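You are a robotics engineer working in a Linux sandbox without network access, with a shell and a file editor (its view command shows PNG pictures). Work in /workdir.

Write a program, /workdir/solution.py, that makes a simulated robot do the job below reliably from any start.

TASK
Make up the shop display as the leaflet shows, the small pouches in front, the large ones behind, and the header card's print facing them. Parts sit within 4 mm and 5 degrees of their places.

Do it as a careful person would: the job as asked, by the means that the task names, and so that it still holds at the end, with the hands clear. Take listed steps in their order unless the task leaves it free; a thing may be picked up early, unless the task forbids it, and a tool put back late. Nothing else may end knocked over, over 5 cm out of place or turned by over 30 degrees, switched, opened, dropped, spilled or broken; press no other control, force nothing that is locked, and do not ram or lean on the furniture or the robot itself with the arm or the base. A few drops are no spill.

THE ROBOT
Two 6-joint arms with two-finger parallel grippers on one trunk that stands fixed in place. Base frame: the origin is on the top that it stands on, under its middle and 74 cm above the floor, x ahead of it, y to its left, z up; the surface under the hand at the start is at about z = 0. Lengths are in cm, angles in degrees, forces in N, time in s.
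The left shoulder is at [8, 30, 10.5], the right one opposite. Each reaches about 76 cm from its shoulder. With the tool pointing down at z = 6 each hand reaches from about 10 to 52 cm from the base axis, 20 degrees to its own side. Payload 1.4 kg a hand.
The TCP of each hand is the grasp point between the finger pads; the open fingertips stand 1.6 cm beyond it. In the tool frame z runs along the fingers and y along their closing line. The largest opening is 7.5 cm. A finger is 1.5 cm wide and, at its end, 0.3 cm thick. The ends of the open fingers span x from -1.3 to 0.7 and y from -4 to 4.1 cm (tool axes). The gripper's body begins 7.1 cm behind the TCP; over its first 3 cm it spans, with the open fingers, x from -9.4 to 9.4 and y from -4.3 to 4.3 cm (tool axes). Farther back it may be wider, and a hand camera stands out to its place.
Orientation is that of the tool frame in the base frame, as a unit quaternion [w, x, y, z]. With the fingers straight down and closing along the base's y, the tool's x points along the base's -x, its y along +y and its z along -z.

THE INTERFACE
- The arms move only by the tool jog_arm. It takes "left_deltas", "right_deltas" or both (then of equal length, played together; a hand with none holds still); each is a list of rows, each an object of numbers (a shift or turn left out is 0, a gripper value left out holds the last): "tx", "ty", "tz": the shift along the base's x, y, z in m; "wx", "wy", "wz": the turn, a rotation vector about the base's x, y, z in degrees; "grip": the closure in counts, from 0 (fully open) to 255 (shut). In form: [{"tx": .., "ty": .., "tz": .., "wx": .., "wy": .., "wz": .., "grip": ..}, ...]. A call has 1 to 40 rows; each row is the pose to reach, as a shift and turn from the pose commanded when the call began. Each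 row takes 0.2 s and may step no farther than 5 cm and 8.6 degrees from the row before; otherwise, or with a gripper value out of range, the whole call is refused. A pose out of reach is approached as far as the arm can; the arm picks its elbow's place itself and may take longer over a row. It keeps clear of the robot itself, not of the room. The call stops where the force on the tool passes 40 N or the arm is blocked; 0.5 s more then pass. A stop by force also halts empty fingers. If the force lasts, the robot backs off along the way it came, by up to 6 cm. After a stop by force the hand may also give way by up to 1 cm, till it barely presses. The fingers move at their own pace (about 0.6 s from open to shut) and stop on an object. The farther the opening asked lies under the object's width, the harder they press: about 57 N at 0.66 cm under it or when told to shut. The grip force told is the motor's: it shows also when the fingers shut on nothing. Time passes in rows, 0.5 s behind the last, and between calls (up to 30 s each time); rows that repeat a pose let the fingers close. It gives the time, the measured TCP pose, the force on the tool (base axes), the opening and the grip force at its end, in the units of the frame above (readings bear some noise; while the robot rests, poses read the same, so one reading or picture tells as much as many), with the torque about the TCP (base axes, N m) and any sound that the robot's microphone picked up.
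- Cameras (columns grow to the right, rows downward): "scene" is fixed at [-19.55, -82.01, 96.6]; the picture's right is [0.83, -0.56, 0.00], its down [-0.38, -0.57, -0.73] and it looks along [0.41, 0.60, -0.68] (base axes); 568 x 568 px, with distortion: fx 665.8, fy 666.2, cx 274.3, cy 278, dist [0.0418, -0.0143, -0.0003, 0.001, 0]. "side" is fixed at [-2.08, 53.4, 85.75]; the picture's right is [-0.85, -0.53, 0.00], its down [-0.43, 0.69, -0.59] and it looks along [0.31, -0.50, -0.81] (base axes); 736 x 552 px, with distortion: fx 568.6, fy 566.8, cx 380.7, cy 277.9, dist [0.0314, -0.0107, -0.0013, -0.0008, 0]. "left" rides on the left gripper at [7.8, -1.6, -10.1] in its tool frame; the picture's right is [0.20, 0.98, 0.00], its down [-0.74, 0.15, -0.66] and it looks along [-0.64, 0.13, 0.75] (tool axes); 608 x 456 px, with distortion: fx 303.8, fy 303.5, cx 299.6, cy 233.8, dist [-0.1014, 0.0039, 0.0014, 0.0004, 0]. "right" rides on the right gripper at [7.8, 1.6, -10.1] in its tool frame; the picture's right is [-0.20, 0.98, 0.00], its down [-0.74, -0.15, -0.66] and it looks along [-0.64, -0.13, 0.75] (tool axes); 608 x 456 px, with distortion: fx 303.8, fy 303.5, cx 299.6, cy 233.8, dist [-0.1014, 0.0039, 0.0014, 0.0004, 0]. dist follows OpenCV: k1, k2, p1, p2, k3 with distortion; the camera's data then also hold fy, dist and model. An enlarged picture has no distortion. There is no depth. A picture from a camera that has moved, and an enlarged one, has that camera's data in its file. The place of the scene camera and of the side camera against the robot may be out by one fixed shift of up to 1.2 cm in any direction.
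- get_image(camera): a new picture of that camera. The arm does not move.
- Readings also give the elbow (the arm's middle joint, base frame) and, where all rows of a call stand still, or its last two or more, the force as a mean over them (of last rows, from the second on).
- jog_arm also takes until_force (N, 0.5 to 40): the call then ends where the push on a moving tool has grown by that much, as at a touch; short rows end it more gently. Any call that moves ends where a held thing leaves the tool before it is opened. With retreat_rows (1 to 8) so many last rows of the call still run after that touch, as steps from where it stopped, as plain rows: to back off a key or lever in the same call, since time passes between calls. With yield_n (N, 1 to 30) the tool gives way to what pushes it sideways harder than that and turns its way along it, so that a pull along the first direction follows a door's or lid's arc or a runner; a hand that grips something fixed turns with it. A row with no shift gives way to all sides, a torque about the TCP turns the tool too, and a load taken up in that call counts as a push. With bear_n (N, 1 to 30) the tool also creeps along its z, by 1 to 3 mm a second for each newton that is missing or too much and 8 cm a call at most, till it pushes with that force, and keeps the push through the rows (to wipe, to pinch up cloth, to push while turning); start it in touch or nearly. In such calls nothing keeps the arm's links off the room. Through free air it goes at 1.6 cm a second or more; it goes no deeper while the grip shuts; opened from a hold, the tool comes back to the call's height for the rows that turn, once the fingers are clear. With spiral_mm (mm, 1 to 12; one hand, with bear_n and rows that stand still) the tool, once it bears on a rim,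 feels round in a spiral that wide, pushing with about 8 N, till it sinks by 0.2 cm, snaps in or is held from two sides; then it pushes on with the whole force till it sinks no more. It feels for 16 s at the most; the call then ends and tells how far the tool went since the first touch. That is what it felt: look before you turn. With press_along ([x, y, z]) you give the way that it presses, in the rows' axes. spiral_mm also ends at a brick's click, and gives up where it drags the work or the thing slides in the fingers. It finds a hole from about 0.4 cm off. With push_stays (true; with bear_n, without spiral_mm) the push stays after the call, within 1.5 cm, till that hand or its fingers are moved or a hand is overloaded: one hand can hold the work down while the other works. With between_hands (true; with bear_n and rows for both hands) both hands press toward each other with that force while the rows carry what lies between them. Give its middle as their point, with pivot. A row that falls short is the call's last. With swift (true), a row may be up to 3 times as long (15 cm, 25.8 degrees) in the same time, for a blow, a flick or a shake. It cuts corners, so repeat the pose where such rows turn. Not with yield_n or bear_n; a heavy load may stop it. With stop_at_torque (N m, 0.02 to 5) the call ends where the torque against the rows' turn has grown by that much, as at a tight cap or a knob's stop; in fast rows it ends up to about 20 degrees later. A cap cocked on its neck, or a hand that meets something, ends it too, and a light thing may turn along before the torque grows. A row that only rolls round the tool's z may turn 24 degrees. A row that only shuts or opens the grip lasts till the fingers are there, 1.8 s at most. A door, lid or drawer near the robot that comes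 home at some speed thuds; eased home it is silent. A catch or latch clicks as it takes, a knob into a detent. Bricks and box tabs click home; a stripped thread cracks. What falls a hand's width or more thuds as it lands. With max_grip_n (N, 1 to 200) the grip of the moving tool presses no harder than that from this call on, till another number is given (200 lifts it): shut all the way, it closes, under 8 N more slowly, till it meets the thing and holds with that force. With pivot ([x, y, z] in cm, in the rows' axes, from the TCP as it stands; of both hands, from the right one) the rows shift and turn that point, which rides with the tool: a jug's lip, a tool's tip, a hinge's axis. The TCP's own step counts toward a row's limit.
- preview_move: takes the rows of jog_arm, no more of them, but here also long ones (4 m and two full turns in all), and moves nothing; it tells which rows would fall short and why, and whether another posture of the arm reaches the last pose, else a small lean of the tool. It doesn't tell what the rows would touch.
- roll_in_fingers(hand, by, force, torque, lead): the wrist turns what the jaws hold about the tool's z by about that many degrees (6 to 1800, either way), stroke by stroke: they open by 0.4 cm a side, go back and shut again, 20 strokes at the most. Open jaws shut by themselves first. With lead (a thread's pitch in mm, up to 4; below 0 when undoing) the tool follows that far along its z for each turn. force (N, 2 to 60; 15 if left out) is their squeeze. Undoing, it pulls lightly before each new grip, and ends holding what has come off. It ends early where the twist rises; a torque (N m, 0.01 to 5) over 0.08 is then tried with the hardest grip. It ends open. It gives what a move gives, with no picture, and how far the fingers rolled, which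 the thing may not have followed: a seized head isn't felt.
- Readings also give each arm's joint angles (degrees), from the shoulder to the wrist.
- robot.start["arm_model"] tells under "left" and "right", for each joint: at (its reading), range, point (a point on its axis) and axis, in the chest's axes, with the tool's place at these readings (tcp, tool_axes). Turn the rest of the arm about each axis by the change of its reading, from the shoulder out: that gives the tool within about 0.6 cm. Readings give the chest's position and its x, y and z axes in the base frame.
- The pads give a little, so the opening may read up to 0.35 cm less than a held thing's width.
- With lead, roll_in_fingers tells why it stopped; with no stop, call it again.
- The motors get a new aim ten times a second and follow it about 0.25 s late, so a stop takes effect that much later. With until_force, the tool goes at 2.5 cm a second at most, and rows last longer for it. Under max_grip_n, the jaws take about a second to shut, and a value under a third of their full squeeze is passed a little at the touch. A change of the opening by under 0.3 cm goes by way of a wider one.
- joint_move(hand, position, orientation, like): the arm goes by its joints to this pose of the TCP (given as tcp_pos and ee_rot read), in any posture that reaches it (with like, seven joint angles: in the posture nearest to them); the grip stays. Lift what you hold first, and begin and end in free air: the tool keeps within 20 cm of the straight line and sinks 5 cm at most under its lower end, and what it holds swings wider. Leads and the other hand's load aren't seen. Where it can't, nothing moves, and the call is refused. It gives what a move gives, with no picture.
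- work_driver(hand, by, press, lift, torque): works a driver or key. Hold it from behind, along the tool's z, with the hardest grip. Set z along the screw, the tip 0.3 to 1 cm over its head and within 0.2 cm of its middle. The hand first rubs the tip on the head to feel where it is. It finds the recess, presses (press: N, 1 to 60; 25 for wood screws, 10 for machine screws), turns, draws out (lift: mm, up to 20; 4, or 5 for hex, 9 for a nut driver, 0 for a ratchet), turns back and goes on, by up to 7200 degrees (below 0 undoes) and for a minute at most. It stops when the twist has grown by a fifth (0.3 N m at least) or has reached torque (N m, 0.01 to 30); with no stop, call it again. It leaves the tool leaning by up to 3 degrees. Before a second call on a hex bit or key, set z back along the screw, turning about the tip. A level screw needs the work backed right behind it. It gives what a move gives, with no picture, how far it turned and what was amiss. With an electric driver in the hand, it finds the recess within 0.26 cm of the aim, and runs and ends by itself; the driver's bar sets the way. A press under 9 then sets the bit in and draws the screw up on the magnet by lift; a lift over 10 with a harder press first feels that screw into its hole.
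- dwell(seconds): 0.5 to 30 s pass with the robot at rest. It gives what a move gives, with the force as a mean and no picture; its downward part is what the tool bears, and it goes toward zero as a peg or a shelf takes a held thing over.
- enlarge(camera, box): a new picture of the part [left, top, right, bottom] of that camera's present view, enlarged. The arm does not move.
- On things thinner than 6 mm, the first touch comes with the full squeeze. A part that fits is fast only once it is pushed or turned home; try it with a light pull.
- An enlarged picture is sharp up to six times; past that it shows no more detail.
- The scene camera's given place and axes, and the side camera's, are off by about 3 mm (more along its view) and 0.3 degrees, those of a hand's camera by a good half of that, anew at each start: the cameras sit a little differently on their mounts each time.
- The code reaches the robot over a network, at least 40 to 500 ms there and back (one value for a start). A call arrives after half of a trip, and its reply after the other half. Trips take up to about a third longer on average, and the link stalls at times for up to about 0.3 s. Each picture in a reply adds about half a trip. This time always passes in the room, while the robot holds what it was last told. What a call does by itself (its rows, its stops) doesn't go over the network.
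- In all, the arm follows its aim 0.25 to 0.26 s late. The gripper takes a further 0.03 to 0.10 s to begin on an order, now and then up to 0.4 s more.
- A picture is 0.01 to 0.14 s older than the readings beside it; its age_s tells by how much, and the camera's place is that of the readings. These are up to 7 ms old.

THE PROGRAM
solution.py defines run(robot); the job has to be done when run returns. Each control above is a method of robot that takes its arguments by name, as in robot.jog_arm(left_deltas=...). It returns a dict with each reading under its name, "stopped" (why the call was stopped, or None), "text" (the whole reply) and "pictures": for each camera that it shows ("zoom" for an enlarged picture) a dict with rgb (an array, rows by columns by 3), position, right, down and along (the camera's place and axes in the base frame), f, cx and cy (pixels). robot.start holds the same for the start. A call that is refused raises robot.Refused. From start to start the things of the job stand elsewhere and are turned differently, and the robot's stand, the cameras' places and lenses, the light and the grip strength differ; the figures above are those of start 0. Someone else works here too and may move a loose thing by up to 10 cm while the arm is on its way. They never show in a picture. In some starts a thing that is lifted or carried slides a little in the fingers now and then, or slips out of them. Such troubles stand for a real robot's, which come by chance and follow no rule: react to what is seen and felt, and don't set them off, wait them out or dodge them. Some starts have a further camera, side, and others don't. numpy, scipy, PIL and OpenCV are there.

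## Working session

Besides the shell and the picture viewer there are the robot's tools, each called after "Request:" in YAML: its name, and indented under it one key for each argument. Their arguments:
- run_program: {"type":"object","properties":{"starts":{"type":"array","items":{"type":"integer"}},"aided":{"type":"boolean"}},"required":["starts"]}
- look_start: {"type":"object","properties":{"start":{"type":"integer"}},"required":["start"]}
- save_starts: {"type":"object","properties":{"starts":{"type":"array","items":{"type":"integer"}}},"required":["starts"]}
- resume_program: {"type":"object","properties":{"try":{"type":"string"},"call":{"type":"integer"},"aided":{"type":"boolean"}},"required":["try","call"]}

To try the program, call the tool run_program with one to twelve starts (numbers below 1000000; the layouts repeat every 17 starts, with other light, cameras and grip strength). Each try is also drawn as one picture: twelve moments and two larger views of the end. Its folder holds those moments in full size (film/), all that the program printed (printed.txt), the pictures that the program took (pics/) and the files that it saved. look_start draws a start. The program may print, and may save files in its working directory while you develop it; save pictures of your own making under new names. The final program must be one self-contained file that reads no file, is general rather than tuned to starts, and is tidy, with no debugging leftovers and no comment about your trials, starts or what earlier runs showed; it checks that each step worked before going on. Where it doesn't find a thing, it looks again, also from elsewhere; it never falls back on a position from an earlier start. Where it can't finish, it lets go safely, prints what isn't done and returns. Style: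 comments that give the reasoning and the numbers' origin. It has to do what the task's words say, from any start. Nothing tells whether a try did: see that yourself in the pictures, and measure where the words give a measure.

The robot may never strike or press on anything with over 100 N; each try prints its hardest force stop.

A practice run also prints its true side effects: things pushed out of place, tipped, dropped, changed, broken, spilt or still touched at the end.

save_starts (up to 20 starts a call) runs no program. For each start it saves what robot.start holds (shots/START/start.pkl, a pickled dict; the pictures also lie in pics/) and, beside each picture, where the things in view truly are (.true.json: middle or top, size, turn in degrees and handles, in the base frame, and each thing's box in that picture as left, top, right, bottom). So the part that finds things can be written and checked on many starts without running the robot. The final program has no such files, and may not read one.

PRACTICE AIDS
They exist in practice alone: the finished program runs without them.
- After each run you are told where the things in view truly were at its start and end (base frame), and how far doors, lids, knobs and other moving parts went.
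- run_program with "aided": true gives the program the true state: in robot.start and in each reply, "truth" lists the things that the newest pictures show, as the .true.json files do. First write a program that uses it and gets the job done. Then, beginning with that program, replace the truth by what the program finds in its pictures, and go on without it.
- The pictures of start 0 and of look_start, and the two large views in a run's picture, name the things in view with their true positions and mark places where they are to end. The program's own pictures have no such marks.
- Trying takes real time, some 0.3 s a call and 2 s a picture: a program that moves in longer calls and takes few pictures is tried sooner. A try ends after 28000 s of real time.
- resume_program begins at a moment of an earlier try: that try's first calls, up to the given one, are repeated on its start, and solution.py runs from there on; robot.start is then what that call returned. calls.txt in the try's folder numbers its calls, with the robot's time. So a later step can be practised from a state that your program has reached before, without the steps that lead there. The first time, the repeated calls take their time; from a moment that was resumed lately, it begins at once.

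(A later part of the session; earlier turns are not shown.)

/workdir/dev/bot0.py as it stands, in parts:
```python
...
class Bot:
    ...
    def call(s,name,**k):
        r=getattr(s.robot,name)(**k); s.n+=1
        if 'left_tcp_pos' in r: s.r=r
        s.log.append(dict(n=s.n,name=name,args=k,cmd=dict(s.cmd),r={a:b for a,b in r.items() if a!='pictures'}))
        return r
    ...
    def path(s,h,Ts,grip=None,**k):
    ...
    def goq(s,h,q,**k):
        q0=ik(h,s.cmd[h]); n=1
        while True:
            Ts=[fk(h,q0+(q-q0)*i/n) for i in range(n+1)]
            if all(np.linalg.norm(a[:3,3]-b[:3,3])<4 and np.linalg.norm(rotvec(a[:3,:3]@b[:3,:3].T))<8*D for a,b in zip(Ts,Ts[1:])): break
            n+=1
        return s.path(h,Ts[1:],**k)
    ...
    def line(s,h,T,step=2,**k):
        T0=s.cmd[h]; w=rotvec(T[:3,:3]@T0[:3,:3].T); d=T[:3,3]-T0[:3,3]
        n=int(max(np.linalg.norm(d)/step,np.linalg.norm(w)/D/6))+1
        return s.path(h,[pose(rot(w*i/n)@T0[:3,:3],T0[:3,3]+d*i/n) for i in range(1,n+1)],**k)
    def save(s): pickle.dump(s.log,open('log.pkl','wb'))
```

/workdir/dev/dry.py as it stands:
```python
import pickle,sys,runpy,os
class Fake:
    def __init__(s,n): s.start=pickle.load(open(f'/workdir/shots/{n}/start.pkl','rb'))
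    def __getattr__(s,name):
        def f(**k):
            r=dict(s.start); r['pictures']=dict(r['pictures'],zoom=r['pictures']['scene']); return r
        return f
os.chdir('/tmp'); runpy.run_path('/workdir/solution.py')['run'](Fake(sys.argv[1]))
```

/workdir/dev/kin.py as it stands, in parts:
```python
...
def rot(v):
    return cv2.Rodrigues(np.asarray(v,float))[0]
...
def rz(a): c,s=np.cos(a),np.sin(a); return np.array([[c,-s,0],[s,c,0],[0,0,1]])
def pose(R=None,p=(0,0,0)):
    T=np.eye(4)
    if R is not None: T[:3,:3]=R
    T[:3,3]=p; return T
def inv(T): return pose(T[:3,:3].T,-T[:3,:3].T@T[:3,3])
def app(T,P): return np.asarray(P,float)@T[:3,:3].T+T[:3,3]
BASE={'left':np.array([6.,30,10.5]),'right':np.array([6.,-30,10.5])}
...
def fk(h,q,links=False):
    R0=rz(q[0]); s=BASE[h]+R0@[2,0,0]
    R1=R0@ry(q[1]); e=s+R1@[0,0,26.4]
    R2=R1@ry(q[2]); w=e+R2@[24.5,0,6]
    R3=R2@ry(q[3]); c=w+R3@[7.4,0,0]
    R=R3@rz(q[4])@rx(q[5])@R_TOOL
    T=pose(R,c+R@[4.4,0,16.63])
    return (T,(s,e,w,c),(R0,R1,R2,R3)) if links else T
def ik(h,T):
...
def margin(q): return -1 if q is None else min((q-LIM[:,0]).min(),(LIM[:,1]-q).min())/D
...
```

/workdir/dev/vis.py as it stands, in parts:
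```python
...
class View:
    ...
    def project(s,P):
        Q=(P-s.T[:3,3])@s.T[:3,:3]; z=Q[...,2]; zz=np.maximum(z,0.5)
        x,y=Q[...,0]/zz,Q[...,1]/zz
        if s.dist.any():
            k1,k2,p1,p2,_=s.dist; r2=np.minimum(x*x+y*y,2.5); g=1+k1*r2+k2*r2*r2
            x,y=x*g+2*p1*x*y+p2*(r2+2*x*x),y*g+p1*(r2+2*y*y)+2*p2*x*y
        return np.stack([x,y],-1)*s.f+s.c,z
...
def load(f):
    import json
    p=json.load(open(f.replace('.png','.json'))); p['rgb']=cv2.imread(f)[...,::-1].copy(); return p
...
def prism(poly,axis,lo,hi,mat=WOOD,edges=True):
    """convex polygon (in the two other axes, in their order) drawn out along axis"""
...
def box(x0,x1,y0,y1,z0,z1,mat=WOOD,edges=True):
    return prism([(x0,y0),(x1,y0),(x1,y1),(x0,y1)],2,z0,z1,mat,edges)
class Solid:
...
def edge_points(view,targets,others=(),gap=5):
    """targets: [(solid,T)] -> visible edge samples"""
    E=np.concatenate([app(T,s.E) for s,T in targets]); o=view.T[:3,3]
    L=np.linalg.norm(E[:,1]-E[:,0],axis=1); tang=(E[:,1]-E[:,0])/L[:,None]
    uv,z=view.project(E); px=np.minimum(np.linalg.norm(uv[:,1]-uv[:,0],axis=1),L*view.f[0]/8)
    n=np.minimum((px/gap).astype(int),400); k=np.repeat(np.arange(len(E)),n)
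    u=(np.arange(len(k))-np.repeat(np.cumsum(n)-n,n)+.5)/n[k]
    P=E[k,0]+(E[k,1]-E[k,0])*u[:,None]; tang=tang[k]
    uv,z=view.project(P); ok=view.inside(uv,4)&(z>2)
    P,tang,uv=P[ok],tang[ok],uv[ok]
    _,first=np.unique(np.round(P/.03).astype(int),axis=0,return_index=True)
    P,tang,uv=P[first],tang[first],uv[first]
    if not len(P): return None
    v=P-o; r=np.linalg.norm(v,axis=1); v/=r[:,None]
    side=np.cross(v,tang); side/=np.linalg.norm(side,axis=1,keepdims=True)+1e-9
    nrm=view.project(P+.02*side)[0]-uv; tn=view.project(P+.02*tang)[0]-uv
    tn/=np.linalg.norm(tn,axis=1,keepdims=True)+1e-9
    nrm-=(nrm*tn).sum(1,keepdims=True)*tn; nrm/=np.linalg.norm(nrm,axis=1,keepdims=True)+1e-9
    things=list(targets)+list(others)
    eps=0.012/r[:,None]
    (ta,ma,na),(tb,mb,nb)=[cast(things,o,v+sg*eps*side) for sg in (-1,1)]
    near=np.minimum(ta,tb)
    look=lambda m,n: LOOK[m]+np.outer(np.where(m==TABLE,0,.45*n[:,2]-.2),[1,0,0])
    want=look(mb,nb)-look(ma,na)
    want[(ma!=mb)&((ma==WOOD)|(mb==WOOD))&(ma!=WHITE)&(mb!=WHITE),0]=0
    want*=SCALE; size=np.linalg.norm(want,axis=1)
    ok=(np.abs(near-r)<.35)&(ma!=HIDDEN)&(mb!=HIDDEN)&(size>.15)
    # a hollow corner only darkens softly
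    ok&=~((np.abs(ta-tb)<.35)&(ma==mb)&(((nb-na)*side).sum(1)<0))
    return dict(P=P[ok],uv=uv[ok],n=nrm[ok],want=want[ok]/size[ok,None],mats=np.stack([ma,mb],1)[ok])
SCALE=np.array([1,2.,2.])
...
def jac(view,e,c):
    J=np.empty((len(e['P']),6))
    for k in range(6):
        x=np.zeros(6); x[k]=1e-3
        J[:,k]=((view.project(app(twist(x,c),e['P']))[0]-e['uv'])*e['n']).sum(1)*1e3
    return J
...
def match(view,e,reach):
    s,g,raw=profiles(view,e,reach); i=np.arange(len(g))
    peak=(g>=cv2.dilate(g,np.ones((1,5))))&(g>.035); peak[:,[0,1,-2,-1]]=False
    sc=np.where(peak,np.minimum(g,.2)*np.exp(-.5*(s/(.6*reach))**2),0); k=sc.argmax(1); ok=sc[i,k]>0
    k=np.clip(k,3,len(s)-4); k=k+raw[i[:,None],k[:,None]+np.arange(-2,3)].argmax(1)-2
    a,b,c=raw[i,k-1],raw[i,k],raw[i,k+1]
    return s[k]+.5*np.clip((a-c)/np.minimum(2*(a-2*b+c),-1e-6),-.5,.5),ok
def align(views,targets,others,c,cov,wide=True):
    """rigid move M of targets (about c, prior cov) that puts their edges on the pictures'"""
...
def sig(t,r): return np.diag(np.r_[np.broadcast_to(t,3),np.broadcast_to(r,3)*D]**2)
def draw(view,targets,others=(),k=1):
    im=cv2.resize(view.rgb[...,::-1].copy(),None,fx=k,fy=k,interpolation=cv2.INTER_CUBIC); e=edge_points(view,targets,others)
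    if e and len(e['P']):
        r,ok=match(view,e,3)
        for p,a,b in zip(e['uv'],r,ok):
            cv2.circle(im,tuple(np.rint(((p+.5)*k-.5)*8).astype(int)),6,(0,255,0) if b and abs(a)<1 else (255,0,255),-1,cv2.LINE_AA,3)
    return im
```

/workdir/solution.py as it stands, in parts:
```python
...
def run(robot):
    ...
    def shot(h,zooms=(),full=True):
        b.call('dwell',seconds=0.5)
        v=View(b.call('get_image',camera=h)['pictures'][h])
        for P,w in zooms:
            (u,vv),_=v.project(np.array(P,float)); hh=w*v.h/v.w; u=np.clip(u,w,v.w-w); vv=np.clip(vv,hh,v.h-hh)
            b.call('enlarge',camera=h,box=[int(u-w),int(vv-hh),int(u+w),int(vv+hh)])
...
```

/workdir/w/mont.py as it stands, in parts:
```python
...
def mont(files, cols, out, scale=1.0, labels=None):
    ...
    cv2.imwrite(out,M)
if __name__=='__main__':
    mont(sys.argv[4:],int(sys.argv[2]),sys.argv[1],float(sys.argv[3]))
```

View /workdir/w/a.png

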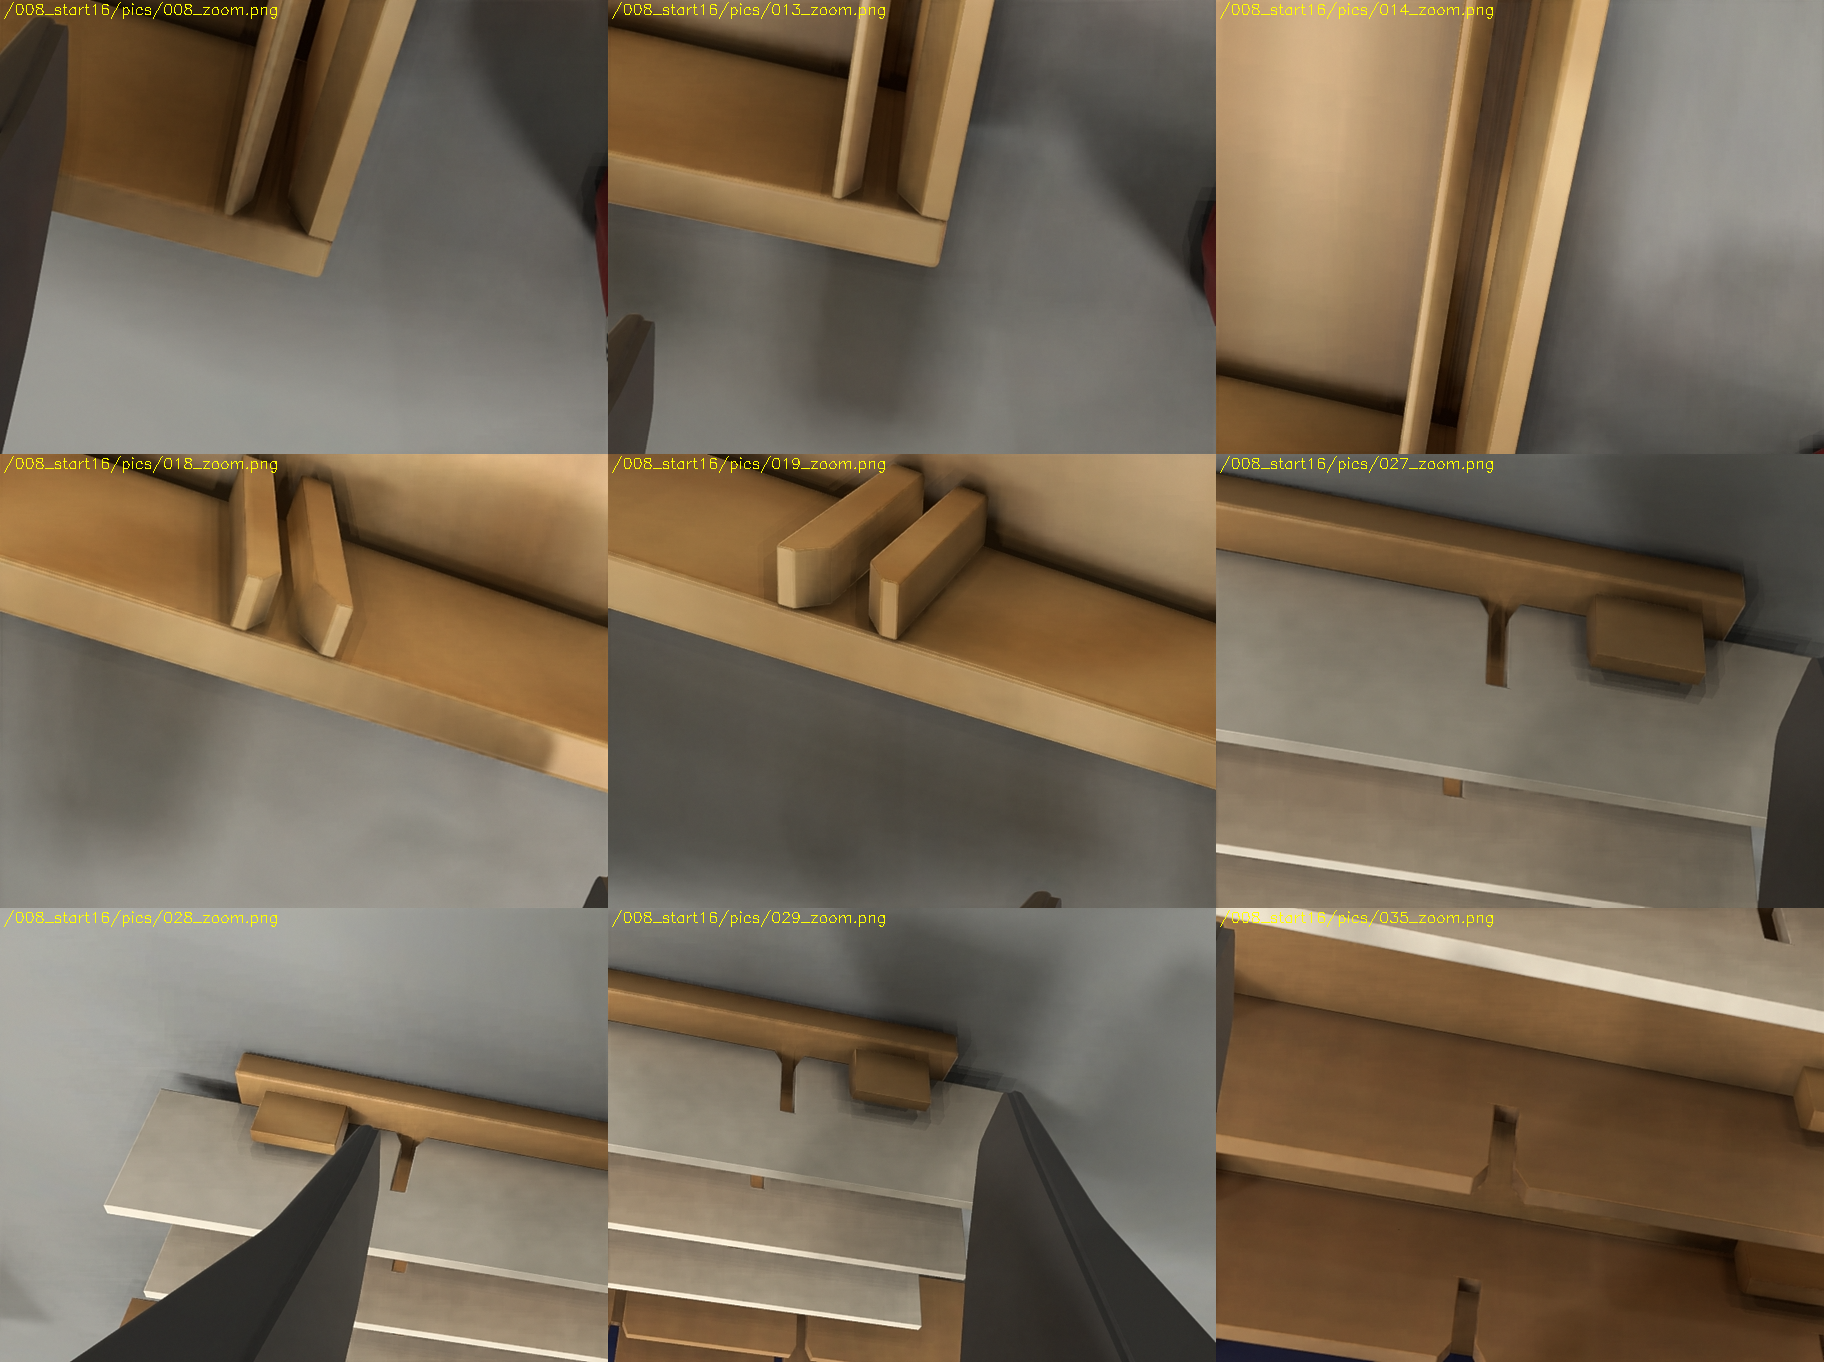

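```bash
cd /workdir; cat > dev/t2.py <<'E'
import sys; sys.path.insert(0,'dev'); sys.path.insert(0,'.')
from vis import *
from w.mont import mont
P='runs/008_start16/pics/'
def rect(v,T,ax,u0,u1,v0,v1,w,k=25):
    U,V=np.meshgrid(np.arange(u0,u1,1/k),np.arange(v0,v1,1/k)); Q=np.zeros(U.shape+(3,)); Q[...,ax[0]]=U;Q[...,ax[1]]=V;Q[...,ax[2]]=w
    uv=v.project(app(T,Q))[0].astype(np.float32); im=cv2.remap(v.rgb[...,::-1],uv[...,0],uv[...,1],cv2.INTER_CUBIC)
    return im
def grid(im,u0,u1,v0,v1,k=25,st=2):
    im=(255*(im/255.)**.7).astype(np.uint8); o=im.copy()
    for u in np.arange(np.ceil(u0/st)*st,u1,st): cv2.line(o,(int((u-u0)*k),0),(int((u-u0)*k),9999),(0,0,255) if u==0 else (255,255,0),1); cv2.putText(im,f'{u:g}',(int((u-u0)*k),im.shape[0]-5),0,.4,(0,0,255))
    for u in np.arange(np.ceil(v0/st)*st,v1,st): cv2.line(o,(0,int((u-v0)*k)),(9999,int((u-v0)*k)),(0,0,255) if u==0 else (255,255,0),1); cv2.putText(im,f'{u:g}',(0,int((u-v0)*k)),0,.4,(0,0,255))
    return cv2.addWeighted(im,.65,o,.35,0)
if __name__=='__main__':
    log=pickle.load(open('runs/008_start16/log.pkl','rb')); ims=[]
    Ts=[l['cmd']['right'] for l in log if l['name']=='get_image' and l['args']['camera']=='scene']
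    for n,T,ax,w in (('044',Ts[0],(1,2,0),-4),('049',Ts[1],(1,2,0),-4),('057',Ts[2],(0,2,1),0)):
        v=View(load(P+n+'_zoom.png')); T=T.copy(); T[:3,3]-=[.4,-.55,.3]
        ims.append(grid(rect(v,T,ax,-12,12,-26,4,w),-12,12,-26,4))
    mont(ims,3,'w/a.png')
E
python dev/t2.py
```

```text
(no output)
```

View /workdir/w/a.png

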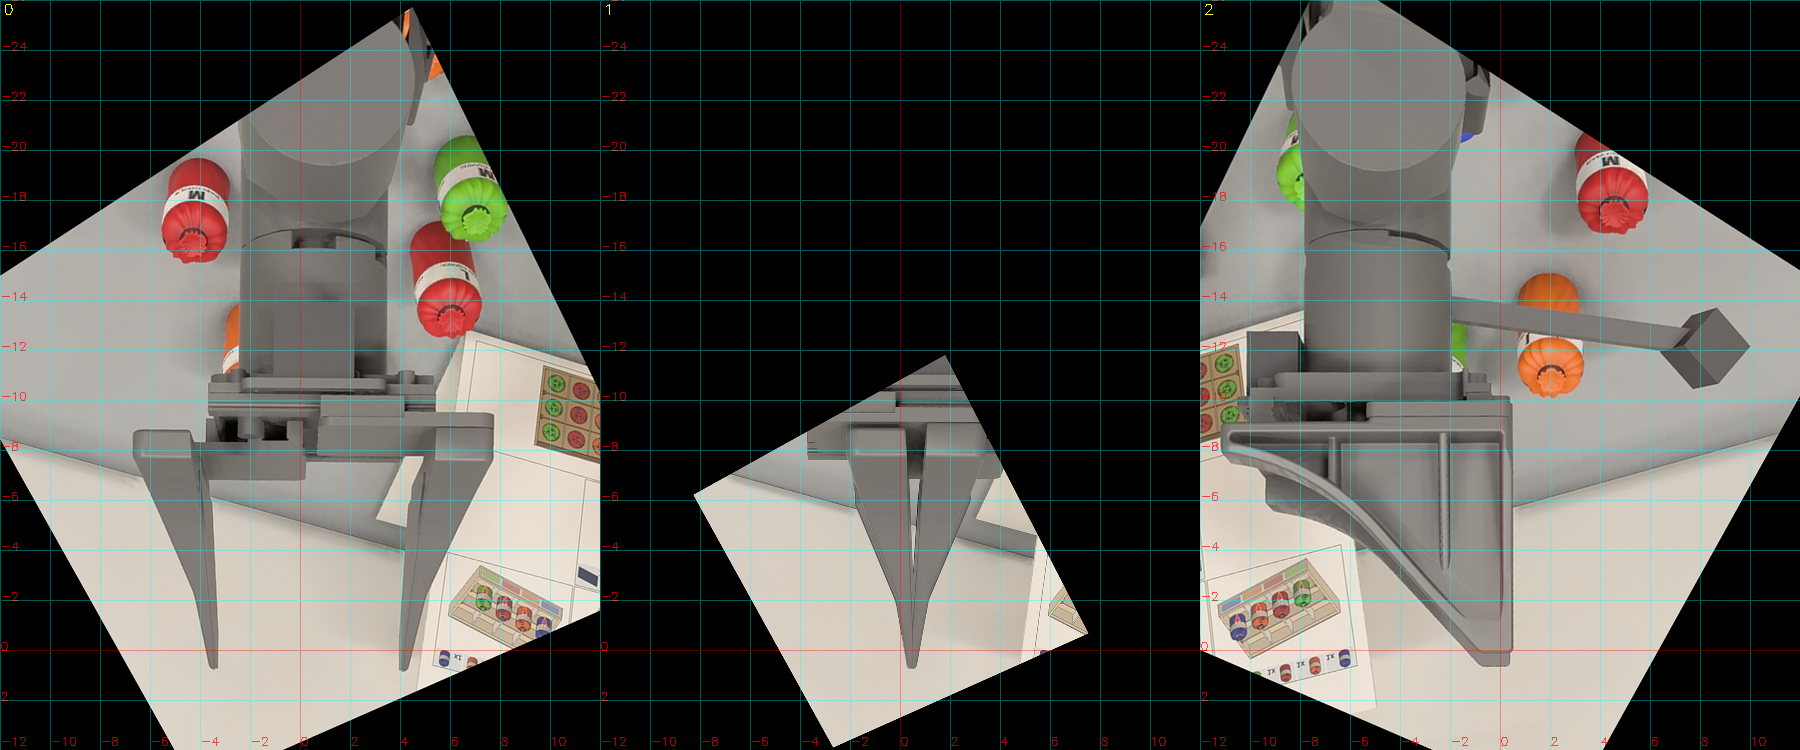

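```bash
cd /workdir
python - <<'E'
s=open('dev/vis.py').read()
s=s.replace("P,tang,uv=P[ok],tang[ok],uv[ok]","P,tang,uv,k,u=P[ok],tang[ok],uv[ok],k[ok],u[ok]").replace("P,tang,uv=P[first],tang[first],uv[first]","P,tang,uv,k,u=P[first],tang[first],uv[first],k[first],u[first]").replace("return dict(P=P[ok],","return dict(k=k[ok],u=u[ok],P=P[ok],")
open('dev/vis.py','w').write(s)
E
cat > dev/t3.py <<'E'
import sys; sys.path.insert(0,'dev'); sys.path.insert(0,'.')
from vis import *
import glob
from w.mont import mont
np.set_printoptions(precision=3,suppress=True,linewidth=200)
def lip(y0,y1,z0,z1,c,ch):
    s=np.sign(y1-y0); return [(y0,z0),(y1,z0),(y1,z1-ch),(y1-s*c,z1),(y0,z1)]
def tray(p):
    L,W,w,H=13.4,p['W'],p['w'],4.4; F=.4; l=L-w
    P=[box(-l,l,-W,-W+w,0,H),box(-L,-l,-W,W,0,H),box(l,L,-W,W,0,H),box(-l,l,-W+w,W-w,0,F),
       prism(lip(W,W-w,0,H,p['c'],p['ch']),0,-l,l),prism(lip(p['i0'],p['i1'],F,p['H2'],p['c2'],p['ch']),0,-l,l)]
    for y in (p['g1'],p['g2']):
        for s in (-1,1):
            for e in (-1,1):
                P.append(prism(lip(y+s*p['ro'],y+s*p['ri'],F,p['H3'],p['c3'],p['ch3']),0,*sorted([e*l,e*(l-p['rd'])])))
    return Solid(P)
def groups(run,nums):
    fs=sorted(glob.glob(f'runs/{run}*/pics/*.png')); G=[]
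    for f in fs:
        n=int(f.split('/')[-1][:3])
        if 'zoom' not in f: cur=None
        if n in nums and 'zoom' not in f: cur=[]; G.append(cur)
        if cur is not None: cur.append(View(load(f)))
    return G
FING=None
def fit(model,p,T,G,free,its=6,first=True):
    for it in range(its):
        S=model(p); keys=free; dE=[]
        for k in keys:
            q=dict(p); q[k]+=1e-3; dE.append(app(T,model(q).E)-app(T,S.E))
        A=np.eye(len(keys))/.1**2; bb=np.zeros(len(keys)); st=[]
        for g in G:
            M,C,good,fr=align(g,[(S,T)],[],g[0].T[:3,3],sig(.5,2) if it==0 and first else sig(.2,.6),wide=it==0)
            for v in g: v.T=inv(M)@v.T
            Js=[];rs=[]
            for v in g:
                e=edge_points(v,[(S,T)])
                if not e or len(e['P'])<3: continue
                reach=(10 if it<3 else 4) if v.f[0]>500 else 3
                r,ok=match(v,e,reach)
                J=np.stack([((v.project(e['P']+d[e['k'],0]*(1-e['u'][:,None])+d[e['k'],1]*e['u'][:,None])[0]-e['uv'])*e['n']).sum(1)*1e3 for d in dE],1)
                w=np.sqrt(1/(1+(r/(.4*reach))**2)**2/9)[ok]
                Js.append(np.c_[J,jac(v,e,v.T[:3,3])][ok]*w[:,None]); rs.append(r[ok]*w)
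            J=np.concatenate(Js); r=np.concatenate(rs); n=len(keys); H=J.T@J; H[n:,n:]+=np.linalg.inv(sig(.5,2)); y=J.T@r
            K=H[:n,n:]@np.linalg.inv(H[n:,n:]); A+=H[:n,:n]-K@H[n:,:n]; bb+=y[:n]-K@y[n:]; st.append(round(fr,2))
        d=np.linalg.solve(A,bb)
        for k,x in zip(keys,d): p[k]+=x
        print(st,{k:round(float(p[k]),3) for k in keys})
    print(np.sqrt(np.diag(np.linalg.inv(A))))
if __name__=='__main__':
    p=dict(W=10.45,w=.6,c=.25,ch=.4,i0=9.1,i1=9.4,H2=4.2,c2=.2,g1=-3.53,g2=2.78,ro=.55,ri=.22,H3=4.3,c3=.22,ch3=.4,rd=.7)
    G=groups('006',(16,22,29,34,40,46))+groups('008',(7,12,17)); T=pose(rz(-166*D),[31.8,12.4,0])
    fit(tray,p,T,G,list(p),8)
    mont([draw(G[i][j],[(tray(p),T)]) for i,j in ((1,0),(1,2),(3,2),(7,1),(8,1),(8,2))],3,'w/a.png')
    pickle.dump([g[0].T for g in G],open('w/cams.pkl','wb'))
E
python dev/t3.py
```

```text
[0.64, 0.6, 0.53, 0.49, 0.57, 0.5, 0.63, 0.68, 0.64] {'W': 10.393, 'w': 0.591, 'c': 0.269, 'ch': 0.395, 'i0': 9.069, 'i1': 9.381, 'H2': 4.26, 'c2': 0.216, 'g1': -3.538, 'g2': 2.787, 'ro': 0.565, 'ri': 0.21, 'H3': 4.265, 'c3': 0.22, 'ch3': 0.41, 'rd': 0.654}
[0.66, 0.59, 0.56, 0.56, 0.6, 0.51, 0.63, 0.79, 0.67] {'W': 10.325, 'w': 0.586, 'c': 0.272, 'ch': 0.405, 'i0': 9.017, 'i1': 9.329, 'H2': 4.378, 'c2': 0.218, 'g1': -3.525, 'g2': 2.789, 'ro': 0.577, 'ri': 0.203, 'H3': 4.248, 'c3': 0.219, 'ch3': 0.423, 'rd': 0.625}
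[0.7, 0.66, 0.69, 0.61, 0.74, 0.66, 0.59, 0.72, 0.75] {'W': 10.32, 'w': 0.585, 'c': 0.275, 'ch': 0.423, 'i0': 9.013, 'i1': 9.33, 'H2': 4.407, 'c2': 0.222, 'g1': -3.528, 'g2': 2.802, 'ro': 0.587, 'ri': 0.199, 'H3': 4.248, 'c3': 0.221, 'ch3': 0.436, 'rd': 0.612}
[0.72, 0.68, 0.74, 0.65, 0.76, 0.71, 0.62, 0.73, 0.79] {'W': 10.327, 'w': 0.586, 'c': 0.277, 'ch': 0.426, 'i0': 9.017, 'i1': 9.341, 'H2': 4.415, 'c2': 0.228, 'g1': -3.53, 'g2': 2.803, 'ro': 0.589, 'ri': 0.198, 'H3': 4.255, 'c3': 0.222, 'ch3': 0.444, 'rd': 0.612}
[0.72, 0.69, 0.75, 0.65, 0.76, 0.7, 0.63, 0.76, 0.79] {'W': 10.335, 'w': 0.587, 'c': 0.28, 'ch': 0.428, 'i0': 9.023, 'i1': 9.351, 'H2': 4.419, 'c2': 0.232, 'g1': -3.533, 'g2': 2.804, 'ro': 0.591, 'ri': 0.197, 'H3': 4.264, 'c3': 0.224, 'ch3': 0.451, 'rd': 0.613}
[0.72, 0.69, 0.77, 0.65, 0.76, 0.7, 0.63, 0.76, 0.79] {'W': 10.342, 'w': 0.587, 'c': 0.282, 'ch': 0.429, 'i0': 9.028, 'i1': 9.357, 'H2': 4.422, 'c2': 0.232, 'g1': -3.536, 'g2': 2.805, 'ro': 0.592, 'ri': 0.197, 'H3': 4.274, 'c3': 0.223, 'ch3': 0.459, 'rd': 0.616}
[0.72, 0.7, 0.78, 0.65, 0.76, 0.71, 0.63, 0.76, 0.79] {'W': 10.348, 'w': 0.588, 'c': 0.285, 'ch': 0.429, 'i0': 9.031, 'i1': 9.362, 'H2': 4.426, 'c2': 0.233, 'g1': -3.538, 'g2': 2.806, 'ro': 0.592, 'ri': 0.196, 'H3': 4.283, 'c3': 0.224, 'ch3': 0.463, 'rd': 0.619}
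[0.72, 0.7, 0.78, 0.65, 0.77, 0.71, 0.63, 0.77, 0.79] {'W': 10.355, 'w': 0.588, 'c': 0.288, 'ch': 0.43, 'i0': 9.037, 'i1': 9.368, 'H2': 4.429, 'c2': 0.233, 'g1': -3.54, 'g2': 2.808, 'ro': 0.592, 'ri': 0.196, 'H3': 4.294, 'c3': 0.224, 'ch3': 0.467, 'rd': 0.623}
[0.017 0.002 0.004 0.007 0.016 0.016 0.01  0.005 0.012 0.014 0.006 0.007 0.037 0.009 0.032 0.025]
```

View /workdir/w/a.png

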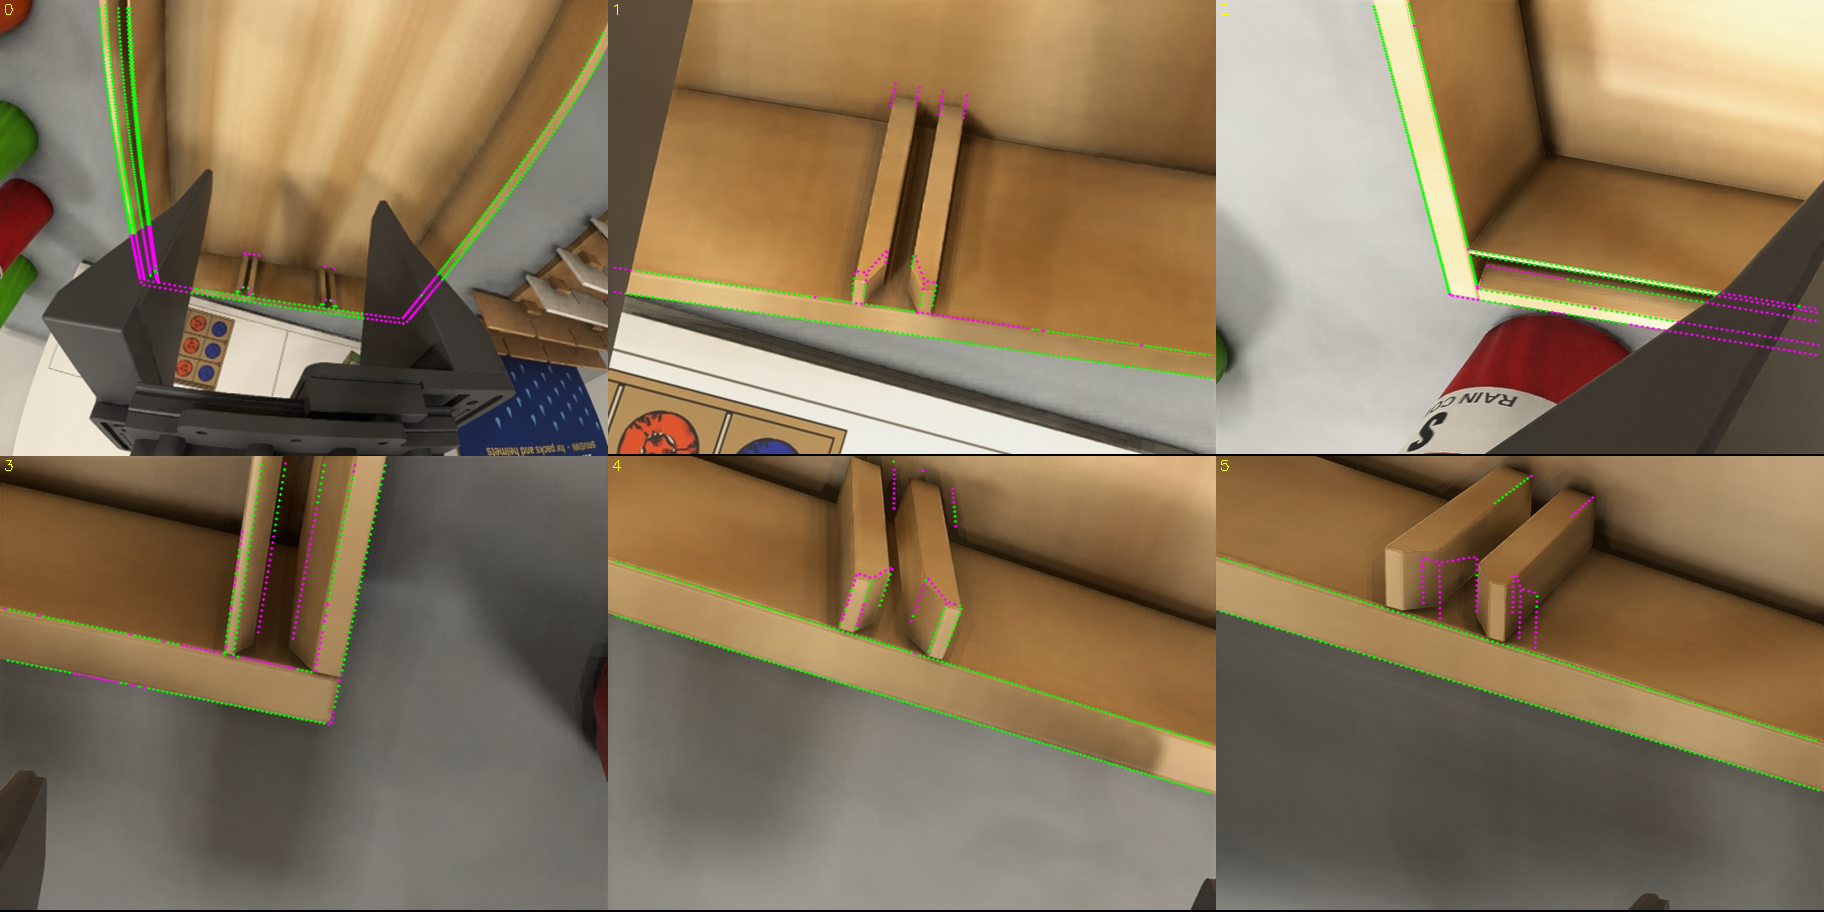

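```bash
cd /workdir
cat > solution.py <<'E'
import sys,os
sys.path.insert(0,'/workdir/dev')
from bot0 import *
from vis import *
def caps(h,q):
    T,(s,e,w,c),(R0,R1,R2,R3)=fk(h,q,True); k=e+R2@[5,0,6]
    return [(BASE[h]*[1,1,0],s,4.5),(s,e,4),(e,k,5.5),(k,w,3.8),(w,c,3.8),(c,c+R3@[0,0,7],3.3),(c,app(T,[-4.4,0,-8]),4),(app(T,[-4.4,0,-7]),app(T,[-3,0,-5]),6)]
def hidden(cam,P,cs):
    v=P-cam; L=np.linalg.norm(v,axis=1); v/=L[:,None]; out=np.zeros(len(P),bool)
    for a,b,r in cs:
        for u in np.linspace(0,1,7):
            d=a+(b-a)*u-cam; t=v@d; out|=(d@d-t*t<r*r)&(t<L)
    return out
def run(robot):
    b=Bot(robot)
    for h in BASE:
        T0=b.cmd[h]; d=T0[:3,3]-BASE[h]; d[2]=0; d/=np.linalg.norm(d); Ts=[]; a=0
        for dz in np.arange(1.5,26-T0[2,3],1.5):
            while True:
                T=pose(rot(np.cross(d,[0,0,1])*a*D)@T0[:3,:3],T0[:3,3]+[0,0,dz]+d*min(dz/5,1))
                if margin(ik(h,T))>2: break
                a+=.5
            Ts.append(T)
        b.path(h,Ts)
    G=np.array([(x,y,3.) for x in range(12,56,4) for y in range(-40,60,4)])
    cams=[c for c in ('scene','side') if c in robot.start['pictures']]
    for h in BASE:
        s=1 if h=='left' else -1
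        Q=[np.array([s*a,q1,q2,q3,0,0])*D for a in range(0,131,15) for q1,q2,q3 in ((-45,40,25),(-15,25,25))]
        q=min(Q,key=lambda q:sum(hidden(robot.start['pictures'][c]['position'],G,caps(h,q)).sum()*(2 if c=='scene' else 1) for c in cams)+3*abs(q[0]))
        q0=ik(h,b.cmd[h]); b.goq(h,np.r_[q0[0],q[1:]]); b.goq(h,q)
    tr={t['name']:t for t in robot.start['truth']} if isinstance(robot.start.get('truth'),list) else {t['name']:t for t in robot.start['truth']['things']}
    for c in cams:
        v=View(b.call('get_image',camera=c)['pictures'][c])
        for P,r in ((tr['display tray']['centre'],18),(np.array(tr['long divider']['centre'])+[0,0,3],21),(np.array(tr['large blue pouch']['centre'])+[-4,0,0],29)):
            (u,w),z=v.project(np.array(P,float)); r=r*v.f[0]/z
            bx=[int(max(u-r,0)),int(max(w-r,0)),int(min(u+r,v.w)),int(min(w+r,v.h))]
            if bx[2]-bx[0]>30 and bx[3]-bx[1]>30: b.call('enlarge',camera=c,box=bx)
    b.log.append(dict(name='truth',truth=robot.start['truth'])); b.save()
E
python - <<'E'
import pickle
l=pickle.load(open('runs/008_start16/log.pkl','rb')); t=l[3]['r']['truth']; print(type(t), str(t)[:300])
E
```

```text
<class 'list'> [{'name': 'display tray', 'centre': [31.8, 12.4, 2.2], 'size': [26.8, 20.9, 4.4], 'yaw': -166.0, 'tilt': 0, 'foot_top_z': [0.0, 4.4]}, {'name': 'short divider', 'centre': [27.3, 44.0, 2.7], 'size': [18.8, 0.3, 3.8], 'yaw': -83.0, 'tilt': 0, 'foot_top_z': [0.8, 4.6]}, {'name': 'short divider', 'centr
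```

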